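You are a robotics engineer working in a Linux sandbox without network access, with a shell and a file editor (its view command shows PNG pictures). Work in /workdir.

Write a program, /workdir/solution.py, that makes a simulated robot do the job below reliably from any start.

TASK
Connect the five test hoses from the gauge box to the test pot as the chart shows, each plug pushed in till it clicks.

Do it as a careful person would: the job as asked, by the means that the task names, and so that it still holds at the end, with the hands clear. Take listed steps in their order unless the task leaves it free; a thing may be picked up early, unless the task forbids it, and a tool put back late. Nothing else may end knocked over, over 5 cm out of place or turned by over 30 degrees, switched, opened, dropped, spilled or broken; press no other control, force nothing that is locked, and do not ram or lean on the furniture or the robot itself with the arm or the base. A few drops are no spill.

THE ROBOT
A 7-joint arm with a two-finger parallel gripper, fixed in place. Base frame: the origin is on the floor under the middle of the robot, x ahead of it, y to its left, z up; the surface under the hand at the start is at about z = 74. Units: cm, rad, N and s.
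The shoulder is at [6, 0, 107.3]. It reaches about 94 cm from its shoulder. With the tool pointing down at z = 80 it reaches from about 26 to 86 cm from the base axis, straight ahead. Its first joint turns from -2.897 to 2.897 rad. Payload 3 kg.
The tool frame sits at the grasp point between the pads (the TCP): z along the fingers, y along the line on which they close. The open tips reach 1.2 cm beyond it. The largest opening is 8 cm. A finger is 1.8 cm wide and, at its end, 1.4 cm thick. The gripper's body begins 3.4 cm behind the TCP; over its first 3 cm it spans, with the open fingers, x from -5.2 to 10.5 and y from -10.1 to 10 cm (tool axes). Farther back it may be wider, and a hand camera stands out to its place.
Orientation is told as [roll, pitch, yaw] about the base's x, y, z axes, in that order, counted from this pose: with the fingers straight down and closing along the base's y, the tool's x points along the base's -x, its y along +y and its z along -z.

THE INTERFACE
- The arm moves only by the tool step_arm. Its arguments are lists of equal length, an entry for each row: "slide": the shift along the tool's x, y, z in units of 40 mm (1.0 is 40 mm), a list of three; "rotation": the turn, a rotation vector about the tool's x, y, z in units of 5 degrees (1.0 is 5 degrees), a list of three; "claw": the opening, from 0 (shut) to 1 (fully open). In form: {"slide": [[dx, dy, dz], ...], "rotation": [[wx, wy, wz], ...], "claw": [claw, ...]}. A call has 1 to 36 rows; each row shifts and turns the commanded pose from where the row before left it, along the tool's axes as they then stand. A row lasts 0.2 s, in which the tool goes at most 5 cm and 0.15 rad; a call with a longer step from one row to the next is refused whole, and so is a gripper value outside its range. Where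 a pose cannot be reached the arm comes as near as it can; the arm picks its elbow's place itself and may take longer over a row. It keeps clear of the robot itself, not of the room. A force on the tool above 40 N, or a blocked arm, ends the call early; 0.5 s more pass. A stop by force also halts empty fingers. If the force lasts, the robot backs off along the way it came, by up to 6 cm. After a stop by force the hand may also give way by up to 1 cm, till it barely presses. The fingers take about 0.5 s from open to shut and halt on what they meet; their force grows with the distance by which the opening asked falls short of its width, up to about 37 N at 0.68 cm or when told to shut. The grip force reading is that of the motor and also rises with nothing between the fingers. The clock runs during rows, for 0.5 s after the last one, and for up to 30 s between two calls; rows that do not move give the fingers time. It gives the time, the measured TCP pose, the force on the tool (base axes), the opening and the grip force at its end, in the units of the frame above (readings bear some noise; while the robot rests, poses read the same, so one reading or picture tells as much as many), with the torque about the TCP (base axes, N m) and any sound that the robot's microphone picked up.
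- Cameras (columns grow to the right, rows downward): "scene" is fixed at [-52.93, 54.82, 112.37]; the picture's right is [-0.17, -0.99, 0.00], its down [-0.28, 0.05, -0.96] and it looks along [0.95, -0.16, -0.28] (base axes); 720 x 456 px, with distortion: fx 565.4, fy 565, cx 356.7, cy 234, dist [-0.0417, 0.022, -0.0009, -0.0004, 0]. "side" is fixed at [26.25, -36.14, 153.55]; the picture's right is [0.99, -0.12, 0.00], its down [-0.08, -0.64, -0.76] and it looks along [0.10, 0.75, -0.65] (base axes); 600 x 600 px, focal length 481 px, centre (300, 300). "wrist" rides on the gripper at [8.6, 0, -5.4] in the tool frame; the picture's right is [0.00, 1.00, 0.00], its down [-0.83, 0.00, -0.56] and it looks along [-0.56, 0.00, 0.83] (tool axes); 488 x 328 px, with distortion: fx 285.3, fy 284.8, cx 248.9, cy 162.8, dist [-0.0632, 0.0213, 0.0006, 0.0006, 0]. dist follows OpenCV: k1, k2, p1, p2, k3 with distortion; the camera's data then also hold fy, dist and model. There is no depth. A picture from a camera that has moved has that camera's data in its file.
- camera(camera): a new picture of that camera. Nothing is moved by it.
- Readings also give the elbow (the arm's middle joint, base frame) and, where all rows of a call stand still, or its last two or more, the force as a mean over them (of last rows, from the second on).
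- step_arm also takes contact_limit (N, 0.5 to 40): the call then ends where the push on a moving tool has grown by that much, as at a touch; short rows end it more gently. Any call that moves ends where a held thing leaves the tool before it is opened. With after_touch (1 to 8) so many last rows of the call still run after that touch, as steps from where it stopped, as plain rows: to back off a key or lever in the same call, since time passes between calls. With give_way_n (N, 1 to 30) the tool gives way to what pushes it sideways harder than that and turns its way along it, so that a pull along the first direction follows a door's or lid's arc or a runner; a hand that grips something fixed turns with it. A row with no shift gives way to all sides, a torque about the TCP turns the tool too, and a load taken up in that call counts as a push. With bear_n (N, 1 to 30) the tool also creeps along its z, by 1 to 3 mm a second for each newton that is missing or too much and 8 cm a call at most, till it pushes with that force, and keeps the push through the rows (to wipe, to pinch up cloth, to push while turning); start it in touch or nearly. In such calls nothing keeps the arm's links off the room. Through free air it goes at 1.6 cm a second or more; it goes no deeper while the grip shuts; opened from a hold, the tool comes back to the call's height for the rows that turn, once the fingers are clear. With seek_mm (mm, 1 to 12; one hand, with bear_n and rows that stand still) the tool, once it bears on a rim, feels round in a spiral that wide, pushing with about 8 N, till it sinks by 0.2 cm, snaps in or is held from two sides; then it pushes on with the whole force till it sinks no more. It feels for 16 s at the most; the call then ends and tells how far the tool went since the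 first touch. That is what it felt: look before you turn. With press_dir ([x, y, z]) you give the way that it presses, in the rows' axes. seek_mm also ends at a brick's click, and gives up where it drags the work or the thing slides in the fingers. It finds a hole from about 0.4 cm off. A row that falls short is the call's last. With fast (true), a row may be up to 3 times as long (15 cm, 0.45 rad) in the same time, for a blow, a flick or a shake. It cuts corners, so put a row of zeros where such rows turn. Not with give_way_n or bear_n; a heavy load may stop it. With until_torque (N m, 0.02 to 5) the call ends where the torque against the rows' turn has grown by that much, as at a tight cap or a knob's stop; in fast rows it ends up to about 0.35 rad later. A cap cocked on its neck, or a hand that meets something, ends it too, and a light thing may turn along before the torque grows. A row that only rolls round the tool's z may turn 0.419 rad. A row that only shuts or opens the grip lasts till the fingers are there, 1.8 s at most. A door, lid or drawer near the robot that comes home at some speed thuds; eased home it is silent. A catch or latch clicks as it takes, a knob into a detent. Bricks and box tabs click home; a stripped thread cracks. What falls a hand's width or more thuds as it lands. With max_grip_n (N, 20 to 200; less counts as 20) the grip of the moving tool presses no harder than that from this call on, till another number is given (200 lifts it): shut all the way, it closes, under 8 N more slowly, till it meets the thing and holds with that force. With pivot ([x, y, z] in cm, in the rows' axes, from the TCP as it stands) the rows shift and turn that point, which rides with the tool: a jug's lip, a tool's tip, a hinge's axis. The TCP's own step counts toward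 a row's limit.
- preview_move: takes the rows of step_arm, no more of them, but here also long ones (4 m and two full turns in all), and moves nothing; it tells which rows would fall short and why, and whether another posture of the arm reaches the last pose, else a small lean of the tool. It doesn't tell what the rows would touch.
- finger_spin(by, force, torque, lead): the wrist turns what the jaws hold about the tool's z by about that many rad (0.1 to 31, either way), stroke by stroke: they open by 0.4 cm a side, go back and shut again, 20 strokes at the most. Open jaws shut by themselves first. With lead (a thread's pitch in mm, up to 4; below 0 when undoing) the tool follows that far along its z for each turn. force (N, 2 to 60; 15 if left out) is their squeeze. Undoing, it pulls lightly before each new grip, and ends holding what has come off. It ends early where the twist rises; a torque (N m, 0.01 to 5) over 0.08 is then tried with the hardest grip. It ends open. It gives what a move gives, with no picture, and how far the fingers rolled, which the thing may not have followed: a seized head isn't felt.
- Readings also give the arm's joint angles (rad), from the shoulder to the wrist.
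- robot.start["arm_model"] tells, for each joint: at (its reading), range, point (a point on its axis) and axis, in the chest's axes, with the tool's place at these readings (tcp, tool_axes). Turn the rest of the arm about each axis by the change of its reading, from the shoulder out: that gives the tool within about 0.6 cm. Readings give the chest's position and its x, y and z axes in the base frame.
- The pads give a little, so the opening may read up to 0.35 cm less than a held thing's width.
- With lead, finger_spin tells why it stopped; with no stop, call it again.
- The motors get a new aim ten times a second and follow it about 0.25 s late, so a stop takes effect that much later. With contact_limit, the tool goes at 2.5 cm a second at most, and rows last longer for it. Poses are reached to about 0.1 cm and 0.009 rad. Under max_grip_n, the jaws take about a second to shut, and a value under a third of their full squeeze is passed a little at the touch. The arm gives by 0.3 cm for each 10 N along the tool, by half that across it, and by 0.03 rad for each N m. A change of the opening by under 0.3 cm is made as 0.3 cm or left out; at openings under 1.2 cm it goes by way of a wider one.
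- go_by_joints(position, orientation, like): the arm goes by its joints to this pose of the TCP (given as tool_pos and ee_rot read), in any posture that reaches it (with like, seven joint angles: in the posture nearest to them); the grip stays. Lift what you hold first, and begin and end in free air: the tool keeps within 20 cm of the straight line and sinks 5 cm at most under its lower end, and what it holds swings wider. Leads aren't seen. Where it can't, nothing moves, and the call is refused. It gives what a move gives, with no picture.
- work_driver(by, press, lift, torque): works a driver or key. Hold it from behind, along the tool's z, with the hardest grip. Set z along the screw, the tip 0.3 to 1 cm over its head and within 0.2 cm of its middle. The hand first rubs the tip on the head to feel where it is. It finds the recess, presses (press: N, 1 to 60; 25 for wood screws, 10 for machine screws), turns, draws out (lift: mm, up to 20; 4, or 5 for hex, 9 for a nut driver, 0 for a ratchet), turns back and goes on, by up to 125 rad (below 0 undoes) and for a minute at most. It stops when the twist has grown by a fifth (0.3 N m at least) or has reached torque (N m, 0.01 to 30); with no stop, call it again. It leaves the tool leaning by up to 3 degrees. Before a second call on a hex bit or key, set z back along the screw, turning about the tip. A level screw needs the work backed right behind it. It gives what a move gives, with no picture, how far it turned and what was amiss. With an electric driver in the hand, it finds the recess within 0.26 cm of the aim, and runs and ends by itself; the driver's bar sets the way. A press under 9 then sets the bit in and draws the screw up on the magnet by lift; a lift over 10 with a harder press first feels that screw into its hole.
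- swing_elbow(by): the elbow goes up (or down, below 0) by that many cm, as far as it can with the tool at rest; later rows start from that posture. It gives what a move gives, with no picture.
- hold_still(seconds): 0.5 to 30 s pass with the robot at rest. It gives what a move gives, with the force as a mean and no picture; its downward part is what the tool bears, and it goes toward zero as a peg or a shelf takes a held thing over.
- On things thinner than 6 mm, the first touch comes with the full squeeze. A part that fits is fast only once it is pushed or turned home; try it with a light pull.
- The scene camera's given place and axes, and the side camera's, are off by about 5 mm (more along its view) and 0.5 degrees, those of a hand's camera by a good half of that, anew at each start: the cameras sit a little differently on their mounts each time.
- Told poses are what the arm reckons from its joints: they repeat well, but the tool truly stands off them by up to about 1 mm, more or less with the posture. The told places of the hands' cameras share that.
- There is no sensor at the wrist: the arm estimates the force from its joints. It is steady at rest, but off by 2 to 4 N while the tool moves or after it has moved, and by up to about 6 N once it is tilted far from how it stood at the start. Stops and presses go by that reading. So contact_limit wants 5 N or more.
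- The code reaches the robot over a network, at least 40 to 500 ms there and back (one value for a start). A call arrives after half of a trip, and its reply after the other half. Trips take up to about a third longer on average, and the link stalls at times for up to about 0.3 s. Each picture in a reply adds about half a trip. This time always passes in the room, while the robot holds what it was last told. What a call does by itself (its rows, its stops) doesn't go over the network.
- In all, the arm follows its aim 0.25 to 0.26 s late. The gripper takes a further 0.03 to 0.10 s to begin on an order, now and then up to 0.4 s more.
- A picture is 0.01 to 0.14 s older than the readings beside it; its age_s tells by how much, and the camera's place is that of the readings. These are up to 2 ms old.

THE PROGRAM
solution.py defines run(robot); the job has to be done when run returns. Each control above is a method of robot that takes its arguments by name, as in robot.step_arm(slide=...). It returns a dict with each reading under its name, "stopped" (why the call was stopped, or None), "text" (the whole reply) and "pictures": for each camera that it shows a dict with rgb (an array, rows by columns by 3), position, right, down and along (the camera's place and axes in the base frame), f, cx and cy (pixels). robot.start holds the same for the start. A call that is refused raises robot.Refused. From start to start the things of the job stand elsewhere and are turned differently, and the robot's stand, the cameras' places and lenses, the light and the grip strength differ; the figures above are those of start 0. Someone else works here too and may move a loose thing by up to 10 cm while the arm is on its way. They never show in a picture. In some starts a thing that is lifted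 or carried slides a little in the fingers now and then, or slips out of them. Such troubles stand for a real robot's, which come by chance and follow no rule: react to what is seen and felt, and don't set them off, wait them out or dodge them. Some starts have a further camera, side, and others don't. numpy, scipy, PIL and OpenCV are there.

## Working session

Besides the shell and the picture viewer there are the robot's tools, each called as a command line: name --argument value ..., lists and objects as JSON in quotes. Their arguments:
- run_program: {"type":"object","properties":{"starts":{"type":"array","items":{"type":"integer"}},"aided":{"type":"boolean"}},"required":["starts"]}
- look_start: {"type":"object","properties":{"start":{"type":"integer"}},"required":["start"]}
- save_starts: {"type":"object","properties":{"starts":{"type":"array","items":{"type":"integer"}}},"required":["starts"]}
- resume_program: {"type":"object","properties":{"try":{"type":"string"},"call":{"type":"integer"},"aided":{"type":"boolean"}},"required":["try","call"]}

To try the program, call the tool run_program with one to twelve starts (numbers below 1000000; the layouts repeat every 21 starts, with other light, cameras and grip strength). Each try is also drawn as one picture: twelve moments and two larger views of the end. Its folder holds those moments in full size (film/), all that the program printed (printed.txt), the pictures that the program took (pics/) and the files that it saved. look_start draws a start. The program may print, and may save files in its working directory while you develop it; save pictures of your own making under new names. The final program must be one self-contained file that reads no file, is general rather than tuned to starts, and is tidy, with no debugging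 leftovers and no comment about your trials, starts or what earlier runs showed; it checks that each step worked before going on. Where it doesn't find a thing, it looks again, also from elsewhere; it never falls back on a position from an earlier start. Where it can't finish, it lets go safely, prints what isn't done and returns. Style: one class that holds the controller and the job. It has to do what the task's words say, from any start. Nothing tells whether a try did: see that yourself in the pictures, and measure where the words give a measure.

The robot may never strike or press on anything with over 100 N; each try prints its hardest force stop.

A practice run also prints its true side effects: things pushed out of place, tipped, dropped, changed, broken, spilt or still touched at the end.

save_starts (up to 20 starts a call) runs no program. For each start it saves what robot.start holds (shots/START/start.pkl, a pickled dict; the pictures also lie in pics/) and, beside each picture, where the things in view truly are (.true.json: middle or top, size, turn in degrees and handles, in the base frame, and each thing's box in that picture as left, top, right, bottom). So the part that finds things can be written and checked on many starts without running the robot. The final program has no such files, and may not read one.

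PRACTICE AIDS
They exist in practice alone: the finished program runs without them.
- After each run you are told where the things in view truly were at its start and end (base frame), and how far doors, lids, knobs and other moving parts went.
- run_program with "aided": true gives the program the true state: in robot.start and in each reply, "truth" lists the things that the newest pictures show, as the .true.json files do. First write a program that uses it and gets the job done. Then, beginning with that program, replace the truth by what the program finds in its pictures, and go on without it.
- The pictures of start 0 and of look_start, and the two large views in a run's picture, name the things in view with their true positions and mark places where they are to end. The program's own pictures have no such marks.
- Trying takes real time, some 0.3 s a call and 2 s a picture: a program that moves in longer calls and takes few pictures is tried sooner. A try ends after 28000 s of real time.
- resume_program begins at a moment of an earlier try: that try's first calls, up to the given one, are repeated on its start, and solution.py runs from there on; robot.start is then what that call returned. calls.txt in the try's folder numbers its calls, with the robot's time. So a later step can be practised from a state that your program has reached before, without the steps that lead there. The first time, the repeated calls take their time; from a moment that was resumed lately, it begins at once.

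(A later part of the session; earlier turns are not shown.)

```bash
cd /workdir && ls && wc -l vis.py job.py dev.py && cat job.py
```

```text
__pycache__
base.py
build.sh
cam.py
collect.py
dev.py
held.py
job.py
job_011.py
job_012.py
lay.py
lg.sh
lg2.sh
lr.sh
m1.py
m2.py
m3.py
main.py
mont.py
off.py
pf.py
pics
pm.py
pu.py
pv.py
runs
shots
sm.py
solution.py
start0
sv.py
t1.py
t2.py
t3.py
t4.py
t5.py
t6.py
t7.py
t8.py
t9.py
tmp
tr.py
vis.py
vis_011.py
vis_012.py
  439 vis.py
  663 job.py
   91 dev.py
 1193 total


def tool_axes(yaw, tilt):
    """The tool's axes when it faces along yaw with the fingers leaning forward by tilt."""
    return Rotation.from_euler("ZY", [yaw, -tilt]).as_matrix() @ DOWN


def make_pose(position, yaw, tilt):
    """[x, y, z, yaw, tilt], with yaw unwound to where the wrist joint can follow it."""
    bearing = np.arctan2(position[1] - SHOULDER[1], position[0] - SHOULDER[0])
    return np.r_[position, bearing + wrap(yaw - bearing), tilt]


def shifted(pose, shift):
    return pose + np.r_[shift, 0, 0]


def raised(pose, height):
    return shifted(pose, max(height - pose[2], 0) * UP)


def in_reach(pose):
    fingers = tool_axes(*pose[3:])[:, 2]
    wrist = pose[:3] - 20.7 * fingers - SHOULDER
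    along = wrist @ fingers
    turn = pose[3] - np.arctan2(pose[1] - SHOULDER[1], pose[0] - SHOULDER[0])
    stretch = np.hypot(np.linalg.norm(wrist - along * fingers) - 8.8 * np.cos(turn), along)
    return stretch < 69.5 and np.hypot(*wrist[:2]) > 22 and abs(turn) < 2.5


def grid_points(xs, ys, zs):
    return np.array(list(itertools.product(xs, ys, zs)), float)


def finger_points(opening, side):
    """The corners of one finger in the tool frame."""
    return np.r_[grid_points([-0.9, 0.9], side * (opening / 2 + np.array([0, 1.4])), [1.2]),
                 grid_points([-1.2, 1.2], side * (opening / 2 + np.array([0, 2.8])), [-3.4])]


def hand_points(opening):
    """Points on the underside of the fingers, the hand, its camera and the wrist, in the tool frame."""
    across = np.linspace(-10.1, 10.1, 15)
    turn = np.linspace(0, 2 * np.pi, 24)
    return np.r_[finger_points(opening, 1), finger_points(opening, -1), grid_points([-0.9, 0.9], [0], [1.2]),
                 grid_points([-2.3, 0, 2.3], across, [-3.4]), grid_points([-3.3, 3.3], across, [-5.4, -8]),
                 grid_points([-5.2], np.linspace(-4, 4, 7), [-5.2, -8]), grid_points([7.5, 9.5, 11.5], [-1.6, 0, 1.6], [-4.8]),
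                 np.c_[9 * np.cos(turn), 9 * np.sin(turn), np.full(24, -11.5)]]


def box_frame(box):
    """The foot of the middle of a box's face, and its inward, leftward and upward axes as rows."""
    return np.r_[box.middle[:2], TABLE], np.array([heading(box.heading), leftward(box.heading), UP])


class Trouble(Exception):
    """A step that did not work."""


class HoseJob:
    """Finds the boxes, reads the chart and plugs in one hose end after the other."""

    def __init__(self, robot):
        self.robot = robot
        self.mount = np.zeros(6)
        self.boxes = {}
        self.chart = {}
        self.seated = set()
        self.loose = []
        self.setbacks = collections.Counter()
        self.searched = 0
        self.source = None
        self.clicked = False
        self.opening = 8.0
        self.read(robot.start, resync=True)

    # Arm

    def read(self, reply, resync):
        self.reply = reply
        self.position = np.array(reply["tool_pos"], float)
        self.force = np.array(reply["ft_force"], float)
        self.clicked |= any(sound in str(reply.get("heard", "")) for sound in ("snap", "click"))
        if resync:
            self.axes = Rotation.from_euler("xyz", reply["ee_rot"]).as_matrix() @ DOWN
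            yaw = np.arctan2(-self.axes[0, 1], self.axes[1, 1])
            self.pose = make_pose(self.position, yaw, np.arctan2(self.axes[:, 2] @ heading(yaw), -self.axes[2, 2]))

    def line(self, waypoints, pace):
        """Poses from the commanded one through the waypoints, at most pace cm apart."""
        poses = [self.pose]
        for goal in waypoints:
            change = goal - poses[-1]
            count = int(np.ceil(max(np.linalg.norm(change[:3]) / pace, np.linalg.norm(change[3:]) / 0.14, 1e-6)))
            poses.extend(np.linspace(poses[-1], goal, count + 1)[1:])
        return poses[1:]

    def move(self, *waypoints, pace=4.5, rest=0, **options):
        """Moves through the waypoints. Returns whether it got to the last one."""
        poses = self.line(waypoints, pace)
        poses += [poses[-1] if poses else self.pose] * rest
        for first in range(0, len(poses), 36):
            slides, turns = [], []
            for pose in poses[first:first + 36]:
                axes = tool_axes(*pose[3:])
                slides.append(((pose[:3] - self.pose[:3]) @ self.axes / 4).tolist())
                turns.append((Rotation.from_matrix(self.axes.T @ axes).as_rotvec() / np.radians(5)).tolist())
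                self.pose, self.axes = pose, axes
            reply = self.robot.step_arm(slide=slides, rotation=turns, claw=[self.opening / 8] * len(slides), **options)
            short = bool(reply["stopped"]) or np.linalg.norm(reply["tool_pos"] - self.pose[:3]) > 1.2
            self.read(reply, resync=short or "bear_n" in options)
            if short:
                return False
        return True

    def set_fingers(self, opening):
        self.opening = opening
        self.move(rest=1)

    def solids(self):
        """The boxes and the seated plugs, each as a box's frame and two opposite corners in it."""
        for name, box in self.boxes.items():
            yield box, BLOCKS[name]
            yield box, TOWERS[name]
        for colour, name in self.seated:
            left = (2 - self.chart[colour][name]) * PITCH
            yield self.boxes[name], ((-4.9, left - 0.85, PORT_HEIGHT - 0.85), (0, left + 0.85, PORT_HEIGHT + 0.85))

    def clearance(self, poses, opening, held=()):
        """The least distance of the hand, and of points held in it, from what stands on the table."""
        shape = np.array([*hand_points(opening), *held])
        points = np.concatenate([pose[:3] + shape @ tool_axes(*pose[3:]).T for pose in poses])
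        least = np.inf
        for box, (low, high) in [*self.solids(), *((box, BACKGROUND) for box in self.boxes.values())]:
            origin, axes = box_frame(box)
            local = (points - origin) @ axes.T
            outside = np.maximum(np.maximum(np.r_[low[:2], -TABLE] - local, local - high), 0)
            least = min(least, np.linalg.norm(outside, axis=1).min())
        return least

    def route(self, waypoints, held=(), lowest=CARRY_HEIGHT):
        """The way up, and on over the waypoints, at the lowest height that is clear."""
        for height in lowest + np.arange(0, 25, 2.0):
            way = [raised(pose, height) for pose in (self.pose, *waypoints)]
            poses = [pose for a, b in zip(way, way[1:]) for pose in np.linspace(a, b, 25)]
            if self.clearance(poses, self.opening, held) > 0.8:
                return way
        raise Trouble("there is no clear way")

    def travel(self, goal):
        """Takes the empty hand to a pose in free air."""
        for limit in (0.9, 0.0):
            self.untwist(limit)
            if self.move(*self.route([goal]), goal, rest=1):
                return self.read(self.reply, resync=True)
            if "force" in str(self.reply["stopped"]):
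                break
        raise Trouble("the arm was held up on its way")

    def untwist(self, limit):
        """Swings the elbow back into the arm's plane, high over the table, once it has wandered so far aside."""
        if abs(self.reply["joint angles"][2]) < limit:
            return
        bearing = np.arctan2(self.pose[1] - SHOULDER[1], self.pose[0] - SHOULDER[0])
        high = np.r_[SHOULDER[:2] + 48 * heading(bearing)[:2], TABLE + 30, self.pose[3], 0]
        if not self.move(raised(self.pose, TABLE + 18), high) and "force" in str(self.reply["stopped"]):
            raise Trouble("the arm was held up on its way")
        try:
            reply = self.robot.go_by_joints(position=high[:3].tolist(), orientation=[0, 0, float(wrap(high[3]))],
                                            like=[bearing, -0.1, 0, 2.3, 0, 0.95, bearing - high[3]])
            self.read(reply, resync=True)
        except self.robot.Refused:
            self.read(self.robot.swing_elbow(by=20), resync=True)

    # Looking

    def picture(self):
        return remount(make_view(self.robot.camera(camera="wrist")["pictures"]["wrist"]), self.mount)

    def look(self, target, height, slant, yaw, aside=0.0):
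        """A picture of the target from so high over it, slanting forward, or more so if that pose can't be had."""
        for extra in np.arange(0, 0.7, 0.05):
            angle = min(slant + extra, 1.35)
            tilt = angle + 0.1 - CAMERA_TILT
            camera = target + height * (UP - np.tan(angle) * heading(yaw)) + aside
            pose = make_pose(camera - tool_axes(yaw, tilt) @ CAMERA_PLACE, yaw, tilt)
            if in_reach(pose) and pose[2] > CARRY_HEIGHT - 3 and self.clearance([pose], self.opening) > 1:
                self.travel(pose)
                return self.picture()
        raise Trouble("a place can't be looked at")

    def paint(self, view, pose, solids):
        """Adds colour maps to a view taken at a pose, less the fingers and the given solids."""
        view.maps = colour_maps(view)
        for side in (1, -1):
            corners = finger_points(self.opening, side)
            hide(view, pose[:3] + (corners + 0.3 * np.sign(corners - corners.mean(0))) @ tool_axes(*pose[3:]).T)
        for box, (low, high) in solids:
            origin, axes = box_frame(box)
            hide(view, origin + grid_points(*np.transpose([low, high]) + [-0.15, 0.15]) @ axes)
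        return view

    def look_at_table(self, target, height, slant, yaw, aside=0.0):
        return self.paint(self.look(target, height, slant, yaw, aside), self.pose, self.solids())

    def look_closely(self, target, angle):
        """Two close pictures of something that lies along angle, from either side of it."""
        across = 4.5 * leftward(angle) * np.sign((self.position - target) @ leftward(angle))
        return [self.look_at_table(target, 18, 0.2, self.bench.heading, aside) for aside in (across, -across)]

    @property
    def bench(self):
        """The middle and heading of the two boxes' faces taken together."""
        gauge, pot = self.boxes["gauge box"], self.boxes["test pot"]
        return Record(middle=(gauge.middle + pot.middle) / 2, heading=gauge.heading + wrap(pot.heading - gauge.heading) / 2)

    def spot(self, forward, left, height=0.0):
        origin, axes = box_frame(self.bench)
        return origin + np.array([forward, left, height]) @ axes

    def on_bench(self, point):
        """How far a point is forward of the boxes' faces and to the left of the gap between them."""
        origin, axes = box_frame(self.bench)
        return axes[:2] @ (point - origin)

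    # Boxes and chart

    def rough_boxes(self):
        """Yields guesses of the port rows: from the first pictures, then from a sweep of the hand's camera."""
        for picture in sorted(self.robot.start["pictures"].items(), reverse=True):
            yield from find_port_rows(make_view(picture[1])).items()
        for bearing in (0.6, 0.0, 1.2, -0.6, -1.2):
            yield from find_port_rows(self.look(68 * heading(bearing) + TABLE * UP, 36, 0.75, bearing)).items()

    def look_at_box(self, name, middle, angle):
        """The box, found in a frontal picture of where it is thought to be, or None."""
        for height in (20, 28):
            box = find_port_rows(self.look(middle, height, 0.85, angle)).get(name)
            if box:
                return box
        return None

    def find_boxes(self):
        for name, guess in self.rough_boxes():
            other, side = ("test pot", -1) if name == "gauge box" else ("gauge box", 1)
            first = self.look_at_box(name, guess.middle, guess.heading)
            for left in (28 * side, -28 * side) if first else ():
                second = self.look_at_box(other, first.middle + left * leftward(first.heading), first.heading)
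                if second:
                    self.boxes = {other: second, name: first}
                    return
        raise Trouble("the gauge box and the test pot weren't found")

    def measure_boxes(self):
        """Measures the ports and the camera's mounting error from close by. Returns the ports' labels."""
        views = {name: [self.look(box.middle, BOX_VIEW + 2 * abs(turn), 0.85, box.heading + turn) for turn in (0.5, 0, -0.5)]
                 for name, box in self.boxes.items()}
        for search in (1.4, 0.5):
            sightings = [(view, name, measure_rings(view, box, search)) for name, box in self.boxes.items() for view in views[name]]
            if min(len(rings) for _, _, rings in sightings) < 2:
                raise Trouble("the ports don't show clearly")
            self.mount, errors = adjust_boxes(self.boxes, sightings)
        if errors.std() > 1:
            raise Trouble("the pictures of the ports don't agree")
        for name, box in self.boxes.items():
            box.signs = top_strip(views[name][1], box)
        return {name: port_labels(views[name][1], box) for name, box in self.boxes.items()}

    def check_box(self, name):
        """Whether a box still stands where it did and holds its plugs. Takes note of any change."""
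        box, farther, unchanged = self.boxes[name], 0, True
        for _ in range(5):
            view = self.look(box.middle, BOX_VIEW + farther, 0.85, box.heading)
            found = follow_box(view, box)
            if found.score > 0.5 and not farther and np.abs(port_points(found) - port_points(box)).max() < 0.2:
                free = [port for port, _ in measure_rings(view, box, 0.4)]
                lost = {(colour, name) for colour, ports in self.chart.items() if ports[name] in free} & self.seated
                self.seated -= lost
                return unchanged and not lost
            if found.score > 0.5:
                box.middle, box.heading, farther, unchanged = found.middle, found.heading, 0, False
            else:
                farther += 8
        raise Trouble(f"the {name} wasn't found again")

    def study_chart(self, labels):
        for left, height, slant in ((8, 12, 1.25), (8, 18, 1.15), (-4, 14, 1.25), (20, 14, 1.25), (0, 12, 1.35)):
            view = self.paint(self.look(self.spot(14, left, 22), height, slant, self.bench.heading), self.pose, ())
            self.chart = read_chart(view, self.bench.heading, labels)
            if self.chart:
                return
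        raise Trouble("the chart couldn't be read")

    def prepare(self):
        for attempt in range(3):
            try:
                self.boxes = {}
                self.find_boxes()
                return self.study_chart(self.measure_boxes())
            except Trouble:
                if attempt == 2:
                    raise
< truncated lines 353-446 >
...s(plug.axis, leftward(plug.heading))
        for offset, lean in itertools.product((-0.8, -0.4, -1.2, -1.5, 0.0), (0.12, 0.2, 0.04, 0.28)):
            grip = Record(colour=plug.colour, width=PLUG_WIDTH, lead=PLUG_NOSE - offset, drop=0.66 + 0.4 * lean, lean=lean)
            home = self.seat_pose(grip, name, SEAT_DEPTH)
            tilt = lean + np.arcsin(plug.axis[2])
            if not (-0.3 < tilt < 0.32 and in_reach(home) and self.clearance([home], GRIP_OPENING) > 0.25):
                continue
            for skew in (0, 0.2, -0.2, 0.4, -0.4, 0.6, -0.6):
                grip.pose = make_pose(plug.centre + offset * plug.axis + grip.drop * above, plug.heading + skew, tilt)
                grip.opening = GRIP_OPENING + 2.6 * abs(skew)
                if self.can_grip(grip):
                    grip.clutter = self.clutter(views, grip)
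                    grip.cost = abs(offset + 0.8) + 6 * abs(lean - 0.1) + 2 * abs(skew) + 20 * grip.clutter
                    grips.append(grip)
                    break
        return sorted(grips, key=lambda grip: grip.cost)

    def can_grip(self, grip):
        return in_reach(grip.pose) and self.clearance([grip.pose], grip.opening) > 0.4

    def crowding(self, views, pose, xs, ys, colours, lowest=0.0):
        """How surely hoses of these colours show over a grid of points at the finger tips, from so high over them."""
        views = sorted(views, key=lambda view: np.linalg.norm(view.place - pose[:3]))[:2]
        column = (pose[:3] + grid_points(xs, ys, [1.0]) @ tool_axes(*pose[3:]).T)[:, None] + np.outer(np.arange(lowest, 4, 0.4), UP)
        shown = [np.min([sample(view.maps[colour], project(view, column)) for view in views], axis=0) for colour in colours]
        return smooth_step(np.max(shown, axis=(0, 2)), 0.5, 0.9).reshape(len(xs), len(ys))

    def clutter(self, views, grip):
        """How much of other hoses and plugs lies under the fingers, or would be caught between them."""
        inner, outer = grip.opening / 2 - 0.15, grip.opening / 2 + 1.4
        across = np.linspace(inner, outer, 5)
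        under = self.crowding(views, grip.pose, np.linspace(-1, 1, 6), np.r_[-across, across], self.chart)
        others = set(self.chart) - {grip.colour}
        between = self.crowding(views, grip.pose, np.linspace(-0.6, 0.6, 4), np.linspace(-inner, inner, 13), others, grip.width - 0.3)
        noses = np.array([plug.centre + 2.5 * plug.axis - grip.pose[:3] for plug in self.loose]) @ tool_axes(*grip.pose[3:])
        return under.mean() + 0.25 * between.max(1).mean() + 0.2 * np.any((np.abs(noses[:, :2]) < (1.5, outer + 0.4)).all(1))

    def take(self, grip):
        """Comes down on a plug or hose and shuts the fingers; checks that they hold it."""
        self.opening = grip.opening
        self.travel(shifted(grip.pose, 4.5 * UP))
        self.move(grip.pose, pace=0.5, contact_limit=10) or self.move(grip.pose, pace=0.15, contact_limit=10)
        if self.position[2] > grip.pose[2] + 0.5:
            raise Trouble("the fingers were stopped on their way down")
        self.source = grip.pose
        self.set_fingers(0.0)
        self.check_hold(grip.width, "the fingers didn't close on it")

    def check_hold(self, width, complaint="it slipped out of the fingers"):
        if abs(self.reply["opening"] - width) > 0.22:
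            raise Trouble(complaint)

    def let_go(self):
        """Opens the fingers and lifts the hand clear. Should a hose hang on a finger, it gives slack and slips out sideways."""
        if self.opening == 0:
            self.set_fingers(GRIP_OPENING - 0.2)
        high = max(TABLE + 22, self.pose[2] + 3)
        for left in (0, 4, -8, 12, -16, 8, 0):
            if self.move(raised(self.pose, high), pace=0.5, contact_limit=8):
                return
            aside = left * leftward(self.pose[3])
            for drop in (8, 6, 4, 2, 0):
                low = shifted(self.pose, -drop * UP)
                if low[2] > TABLE + 2 and self.clearance(np.linspace(low, shifted(low, aside), 9), 8.0) > 0.3:
                    self.move(low, pace=0.5, contact_limit=12)
                    self.set_fingers(8.0)
                    self.move(shifted(self.pose, aside), pace=0.5, contact_limit=10)
                    break

    def put_back(self):
        """Lays what is still held back where it was taken, and lets go."""
        if self.opening == 0 and self.reply["opening"] > 0.15:
            if np.linalg.norm(self.pose[:2] - self.source[:2]) > 1:
                self.move(*self.way_to(self.source), pace=1.0, contact_limit=11)
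            self.move(np.r_[self.pose[:2], self.source[2] + 0.3, self.pose[3:]], pace=0.5, contact_limit=8)
        self.let_go()

    # Plugging

    def inspect(self, plug):
        """The pose of a plug from close by, and the pictures."""
        views = self.look_closely(plug.centre, plug.heading)
        starts = [other for view in views for other in find_plugs(view, plug.colour)] + [plug]
        fits = [fit_plug(views, plug.colour, other.centre + lift * UP, other.heading)
                for other in starts if np.linalg.norm(other.centre - plug.centre) < 3 for lift in (0, 1)]
        plug = max(fits, key=lambda fit: fit.score - 0.02 * fit.centre[2])
        if plug.centre[2] < TABLE + PLUG_RADIUS + 0.21:
            plug.centre[2], plug.axis = TABLE + PLUG_RADIUS, heading(plug.heading)
        return plug, views

    def connect(self, plug, name, views):
        """Takes a loose plug to its port, or draws it into the open if it can't be gripped where it lies."""
        if self.plug_grips(plug, name, views):
            found, close = self.inspect(plug)
            if found.score < 0.5 and self.setbacks[plug.colour] < 1:
                raise Trouble("the plug is no longer where it was seen")
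            grips = [grip for grip in self.plug_grips(found, name, close) if grip.clutter < 0.12]
            if grips and found.score >= 0.5:
                self.pick_up(grips[0], close)
                self.carry(grips[0], name)
                self.push_home(grips[0], name)
                self.seated.add((plug.colour, name))
                self.setbacks[plug.colour] = 0
                return self.let_go()
        self.setbacks[plug.colour] += 0.4
        self.pull_clear(plug, views)

    def pick_up(self, grip, views):
        """Grips a plug; if a hose lies across its nose, draws it out backward from under that."""
        self.take(grip)
        grip.drop += self.position[2] - grip.pose[2]
        out = shifted(make_pose(self.position, *grip.pose[3:]), 0.3 * UP - grip.lead * heading(grip.pose[3]))
        beside = self.crowding(views, grip.pose, np.linspace(-grip.lead, -1, 12), [-1.5, 1.5], self.chart)
        if beside.max(0).min() > 0.5 and in_reach(out) and self.clearance([out], PLUG_WIDTH) > 0.3:
            self.move(out, pace=0.5, contact_limit=8)

    def way_to(self, goal):
        """The way for a held plug to over a pose: low if that is near, else higher and round the front of the boxes."""
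        places = [self.on_bench(pose[:3]) for pose in (self.pose, goal)]
        low, high = sorted(left for _, left in places)
        nose = [np.array([-4.6, side, 2.0]) for side in (-0.75, 0.75)]
        if high - low < 12:
            crosses = any(low - 2 < self.port_places(colour)[name] < high + 2 for colour, name in self.seated)
            return self.route([goal], nose, CARRY_HEIGHT - (0 if crosses else 2.5))
        detour = [shifted(pose, -max(forward + 9, 0) * heading(self.bench.heading)) for pose, (forward, _) in zip((self.pose, goal), places)]
        return self.route([*detour, goal], nose)

    def carry(self, grip, name):
        """Brings the held plug to just before its port."""
        goal = self.seat_pose(grip, name, -1.6)
        arrived = self.move(*self.way_to(goal), goal, pace=1.0, rest=2, contact_limit=11)
        self.check_hold(PLUG_WIDTH)
        if not arrived and not self.move(*self.way_to(goal), goal, pace=0.4, rest=2, contact_limit=7):
            raise Trouble("the plug was held up on its way")
        self.read(self.reply, resync=True)

    def push_home(self, grip, name):
        """Feels for the port, pushes until the plug clicks, rocking it if it sticks, and tries it with a light pull."""
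        inward = heading(self.boxes[name].heading)
        mouth = self.seat_pose(grip, name, 0)
        free, self.clicked = self.force, False

        def depth(point):
            return (point[:3] - mouth[:3]) @ inward

        def press():
            while not self.clicked and depth(self.pose) < SEAT_DEPTH + 1.0:
                lacking = 26 - (free - self.force) @ inward
                if lacking < 1 or not self.move(shifted(self.pose, np.clip(lacking / 60, 0.13, 0.35) * inward), rest=1):
                    break
            self.check_hold(PLUG_WIDTH)

        self.move(shifted(mouth, -0.8 * inward), shifted(mouth, 0.65 * inward), pace=0.2, rest=2, contact_limit=14)
        if depth(self.position) < 0.3 and not self.clicked:
            self.move(make_pose(self.position - 0.15 * inward, *mouth[3:]))
            self.move(rest=5, bear_n=14, seek_mm=6, press_dir=(inward @ self.axes).tolist())
        press()
        arm = (grip.drop * UP - grip.lead * inward) @ tool_axes(*mouth[3:])
        for turn in ROCKING:
            if self.clicked:
                break
            tip = self.position + (depth(self.pose) - depth(self.position)) * inward - self.axes @ arm
            self.move(np.r_[tip + tool_axes(*mouth[3:] + turn) @ arm, mouth[3:] + turn], rest=1)
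            press()
        home = depth(self.position)
        self.move(make_pose(self.position - 0.26 * inward, *self.pose[3:]), pace=0.15, rest=1)
        if not self.clicked or depth(self.position) < home - 0.2:
            self.move(shifted(self.pose, -2.8 * inward), pace=0.3, contact_limit=15)
            raise Trouble("the plug didn't click home")
        self.move(make_pose(self.position, *self.pose[3:]))

    def hose_grips(self, views, colour, point, angle):
        """The grips on a hose at a point."""
        for back, skew, tilt in itertools.product((0, np.pi), (0, 0.4, -0.4, 0.8, -0.8), (0.05, 0.25)):
            pose = make_pose(np.r_[point[:2], max(point[2], TABLE + 1.4 + 0.7 * tilt)], angle + back + skew, tilt)
            grip = Record(colour=colour, width=HOSE_WIDTH, pose=pose, opening=GRIP_OPENING + 1.5 * abs(np.sin(skew)), back=back)
            if self.can_grip(grip):
                grip.cost = 2 * back + 2 * abs(skew) + 8 * tilt + 60 * self.clutter(views, grip)
                yield grip

    def free_place(self, plug, views):
        """A place for a plug in the open, not far from where it lies and within easy reach of its hose."""
        here = self.on_bench(plug.centre)
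        anchors = [left for name, left in self.port_places(plug.colour).items() if (plug.colour, name) in self.seated]
        patch = grid_points(np.arange(-4, 4.1, 0.3), np.arange(-4, 4.1, 0.3), [0.5])

        def cost(place):
            busy = sum(hose_likeness(views, colour, self.spot(*place) + patch).mean() for colour in self.chart if colour != plug.colour)
            way = np.linalg.norm(place - here)
            apart = [(place[1] - anchor) * np.sign(here[1] - anchor) for anchor in anchors]
            return 30 * busy + 0.15 * way + max(6 - way, 0) + sum(0.4 * max(12 - gap, gap - self.span(plug.colour), 0) for gap in apart)

        return min((np.array([forward, np.clip(here[1] + shift, -38, 38)]) for forward in (-12, -15, -18) for shift in range(-12, 13, 3)), key=cost)

    def pull_clear(self, plug, views):
        """Draws a plug that can't be gripped into the open in front of the boxes, by its hose."""
        trace = trace_hose(views, plug)
        options = [(length + grip.cost, length, point, angle) for length, (point, angle) in enumerate(trace, 1)
                   for grip in self.hose_grips(views, plug.colour, point, angle) if length > 1 and self.clearance([grip.pose], grip.opening) > 1]
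        if not options:
            raise Trouble("neither the plug nor its hose can be gripped")
        _, length, point, angle = min(options, key=lambda option: option[0])
        close = self.look_closely(point, angle)
        point, angle, score = fit_hose(close, plug.colour, point, angle)
        grip = min(self.hose_grips(close, plug.colour, point, angle), key=lambda grip: grip.cost, default=None)
        if score < 0.4 or not grip:
            raise Trouble("the hose is no longer where it was seen")
        self.take(grip)
        forward, left = self.free_place(plug, views)
        goal = self.spot(max(forward - 4 - length, -24), left, 3.0)
        turn = np.clip(wrap(self.bench.heading + grip.back - grip.pose[3]), -1.5, 1.5)
        ways = [self.line([raised(self.pose, goal[2]), np.r_[goal, grip.pose[3] + share * turn, 0.05]], 1.0) for share in (1, 0.5, 0)]
        way = max((list(itertools.takewhile(lambda step: in_reach(step) and self.clearance([step], 1.0) > 0.4, way)) for way in ways), key=len)
        if way:
            self.move(*way, np.r_[way[-1][:2], TABLE + 1.8, way[-1][3:]], contact_limit=10)
        self.let_go()

    def work(self):
        """Connects one hose end, or else moves it to where that can be done."""
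        views = self.survey()
        if not self.loose:
            raise Trouble("no loose plug was found")
        plug, name = self.choose(views)
        if not self.check_box(name):
            return
        try:
            self.connect(plug, name, views)
        except Trouble as trouble:
            self.setbacks[plug.colour] += 1
            raise Trouble(f"{plug.colour} hose: {trouble}")

    def connect_all(self):
        """Works until all plugs are in and a look at both boxes bears that out."""
        doubtful = False
        for _ in range(ROUNDS):
            try:
                if doubtful or self.complete():
                    doubtful = False
                    for name in self.boxes:
                        self.check_box(name)
                    if self.complete():
                        return
                self.work()
            except (Trouble, self.robot.Refused) as trouble:
                print(f"Trying again: {trouble}.")
                self.read(self.reply, resync=True)
                self.put_back()
                doubtful = True

    def complete(self):
        return len(self.seated) == 2 * len(self.chart)

    def run(self):
        try:
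            self.prepare()
            self.connect_all()
            self.travel(make_pose(self.spot(-16, 0, 30), self.bench.heading, -0.2))
        except (Trouble, self.robot.Refused) as trouble:
            print(f"Stopped: {trouble}.")
        if not self.chart:
            print("Not done: no hose is connected.")
        for colour in self.chart or ():
            for name in self.open_ends(colour):
                print(f"Not done: the {colour} hose isn't connected to the {name}.")


def run(robot):
    HoseJob(robot).run()
```

```bash
cd /workdir && sed -n 275,385p job.py
```

```text
            if found.score > 0.5 and not farther and np.abs(port_points(found) - port_points(box)).max() < 0.2:
                free = [port for port, _ in measure_rings(view, box, 0.4)]
                lost = {(colour, name) for colour, ports in self.chart.items() if ports[name] in free} & self.seated
                self.seated -= lost
                return unchanged and not lost
            if found.score > 0.5:
                box.middle, box.heading, farther, unchanged = found.middle, found.heading, 0, False
            else:
                farther += 8
        raise Trouble(f"the {name} wasn't found again")

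    def study_chart(self, labels):
        for left, height, slant in ((8, 12, 1.25), (8, 18, 1.15), (-4, 14, 1.25), (20, 14, 1.25), (0, 12, 1.35)):
            view = self.paint(self.look(self.spot(14, left, 22), height, slant, self.bench.heading), self.pose, ())
            self.chart = read_chart(view, self.bench.heading, labels)
            if self.chart:
                return
        raise Trouble("the chart couldn't be read")

    def prepare(self):
        for attempt in range(3):
            try:
                self.boxes = {}
                self.find_boxes()
                return self.study_chart(self.measure_boxes())
            except Trouble:
                if attempt == 2:
                    raise

    # Choosing

    def open_ends(self, colour):
        return [name for name in self.chart[colour] if (colour, name) not in self.seated]

    def port(self, colour, name):
        return port_points(self.boxes[name])[self.chart[colour][name]]

    def survey(self):
        """Finds the loose plugs of all hoses. Returns the pictures that it took."""
        self.untwist(0.5)
        side = 1 if self.on_bench(self.position)[1] > 0 else -1
        wide = [(-5, 30 * side, 36), (-13, 0, 36), (-5, -30 * side, 36)]
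        close = [(6, -36 * side, 24), (-12, -14 * side, 24), (-12, 14 * side, 24), (6, 36 * side, 24), (-22, 36 * side, 30), (-22, -36 * side, 30)]
        views, seen = [], []
        for forward, left, height in wide + close:
            views.append(self.look_at_table(self.spot(forward, left), height, 0.2, self.bench.heading))
            seen += [plug for colour in self.chart if self.open_ends(colour) for plug in find_plugs(views[-1], colour)]
            plugs = []
            for plug in sorted(seen, key=lambda plug: -plug.score):
                twins = [other for other in plugs if other.colour == plug.colour]
                if (self.on_bench(plug.centre)[0] < 20 and len(twins) < len(self.open_ends(plug.colour))
                        and all(np.linalg.norm(plug.centre - twin.centre) > 1.6 for twin in twins)):
                    plugs.append(plug)
            missing = 2 * len(self.chart) - len(self.seated) - len(plugs)
            if len(views) >= len(wide) and plugs and (not missing or self.searched >= missing):
                break
        self.loose, self.searched = plugs, missing
        return views

    def port_places(self, colour):
        """How far to the left a hose's two ports are, by box."""
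        return {name: self.on_bench(self.port(colour, name))[1] for name in self.chart[colour]}

    def span(self, colour):
        return np.ptp(list(self.port_places(colour).values()))

    def drawback(self, plug, name, other, closes):
        """What speaks against taking a plug to a box while another lies loose; closes tells if the hose is then complete."""
        ends, span = self.port_places(plug.colour), self.span(plug.colour)
        start, goal = self.on_bench(plug.centre)[1], ends[name]
        if other is plug:
            return 0.03 * abs(start - goal)
        forward, left = self.on_bench(other.centre)
        apart, crossed = abs(left - goal), (left - start) * (left - goal) < 0
        hemmed_in = smooth_step(forward + 3 * abs(np.sin(other.heading - self.bench.heading)), -8.5, -4.5) * (apart < 12 and forward < 3)
        covered = smooth_step(-apart, -5.0, -2.5) * smooth_step(forward, -19, -11) * (forward < 0)
        cost = 2.5 * hemmed_in + 8 * covered
        if other.colour == plug.colour:
            dragged, cramped = max(apart - span - 2, 0), max(14 - apart, 0)
            return cost + 0.4 * dragged + (1.0 if crossed else 0.15) * cramped + 0.7 * crossed
        twins = [self.on_bench(twin.centre)[1] - goal for twin in self.loose if twin.colour == plug.colour and twin is not plug]
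        jostled = not closes and any(abs(twin) < 14 and abs(twin) - 1 < (left - goal) * np.sign(twin) < 21 for twin in twins)
        under_arc = smooth_step(forward + 0.6 * span, -4, 1) * (closes and min(ends.values()) - 3 < left < max(ends.values()) + 3)
        return cost + 2 * crossed + 1.5 * jostled + 8 * under_arc + 0.3 * (span > self.span(other.colour) + 3)

    def choose(self, views):
        """The plug to take next and the box that it goes to: the first move of the best order of all that are left."""
        plugs = self.loose

        @functools.cache
        def drawback(k, name, other, closes):
            return self.drawback(plugs[k], name, plugs[other], closes)

        @functools.cache
        def orders(loose, ends):
            costs = {}
            for k, (colour, name) in itertools.product(sorted(loose), sorted(ends)):
                if colour == plugs[k].colour:
                    closes = sum(end[0] == colour for end in ends) == 1
                    later = min(orders(loose - {k}, ends - {(colour, name)}).values(), default=0)
                    costs[k, name] = later + sum(drawback(k, name, other, closes) for other in loose)
            return costs

        def effort(k, name):
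            grips = self.plug_grips(plugs[k], name, views)
            return (min(grips[0].cost, 4) if grips else 4) / 2 + self.setbacks[plugs[k].colour] ** 2 / 2

        costs = orders(frozenset(range(len(plugs))), frozenset((colour, name) for colour in self.chart for name in self.open_ends(colour)))
        k, name = min(costs, key=lambda move: costs[move] + effort(*move))
        return plugs[k], name
```

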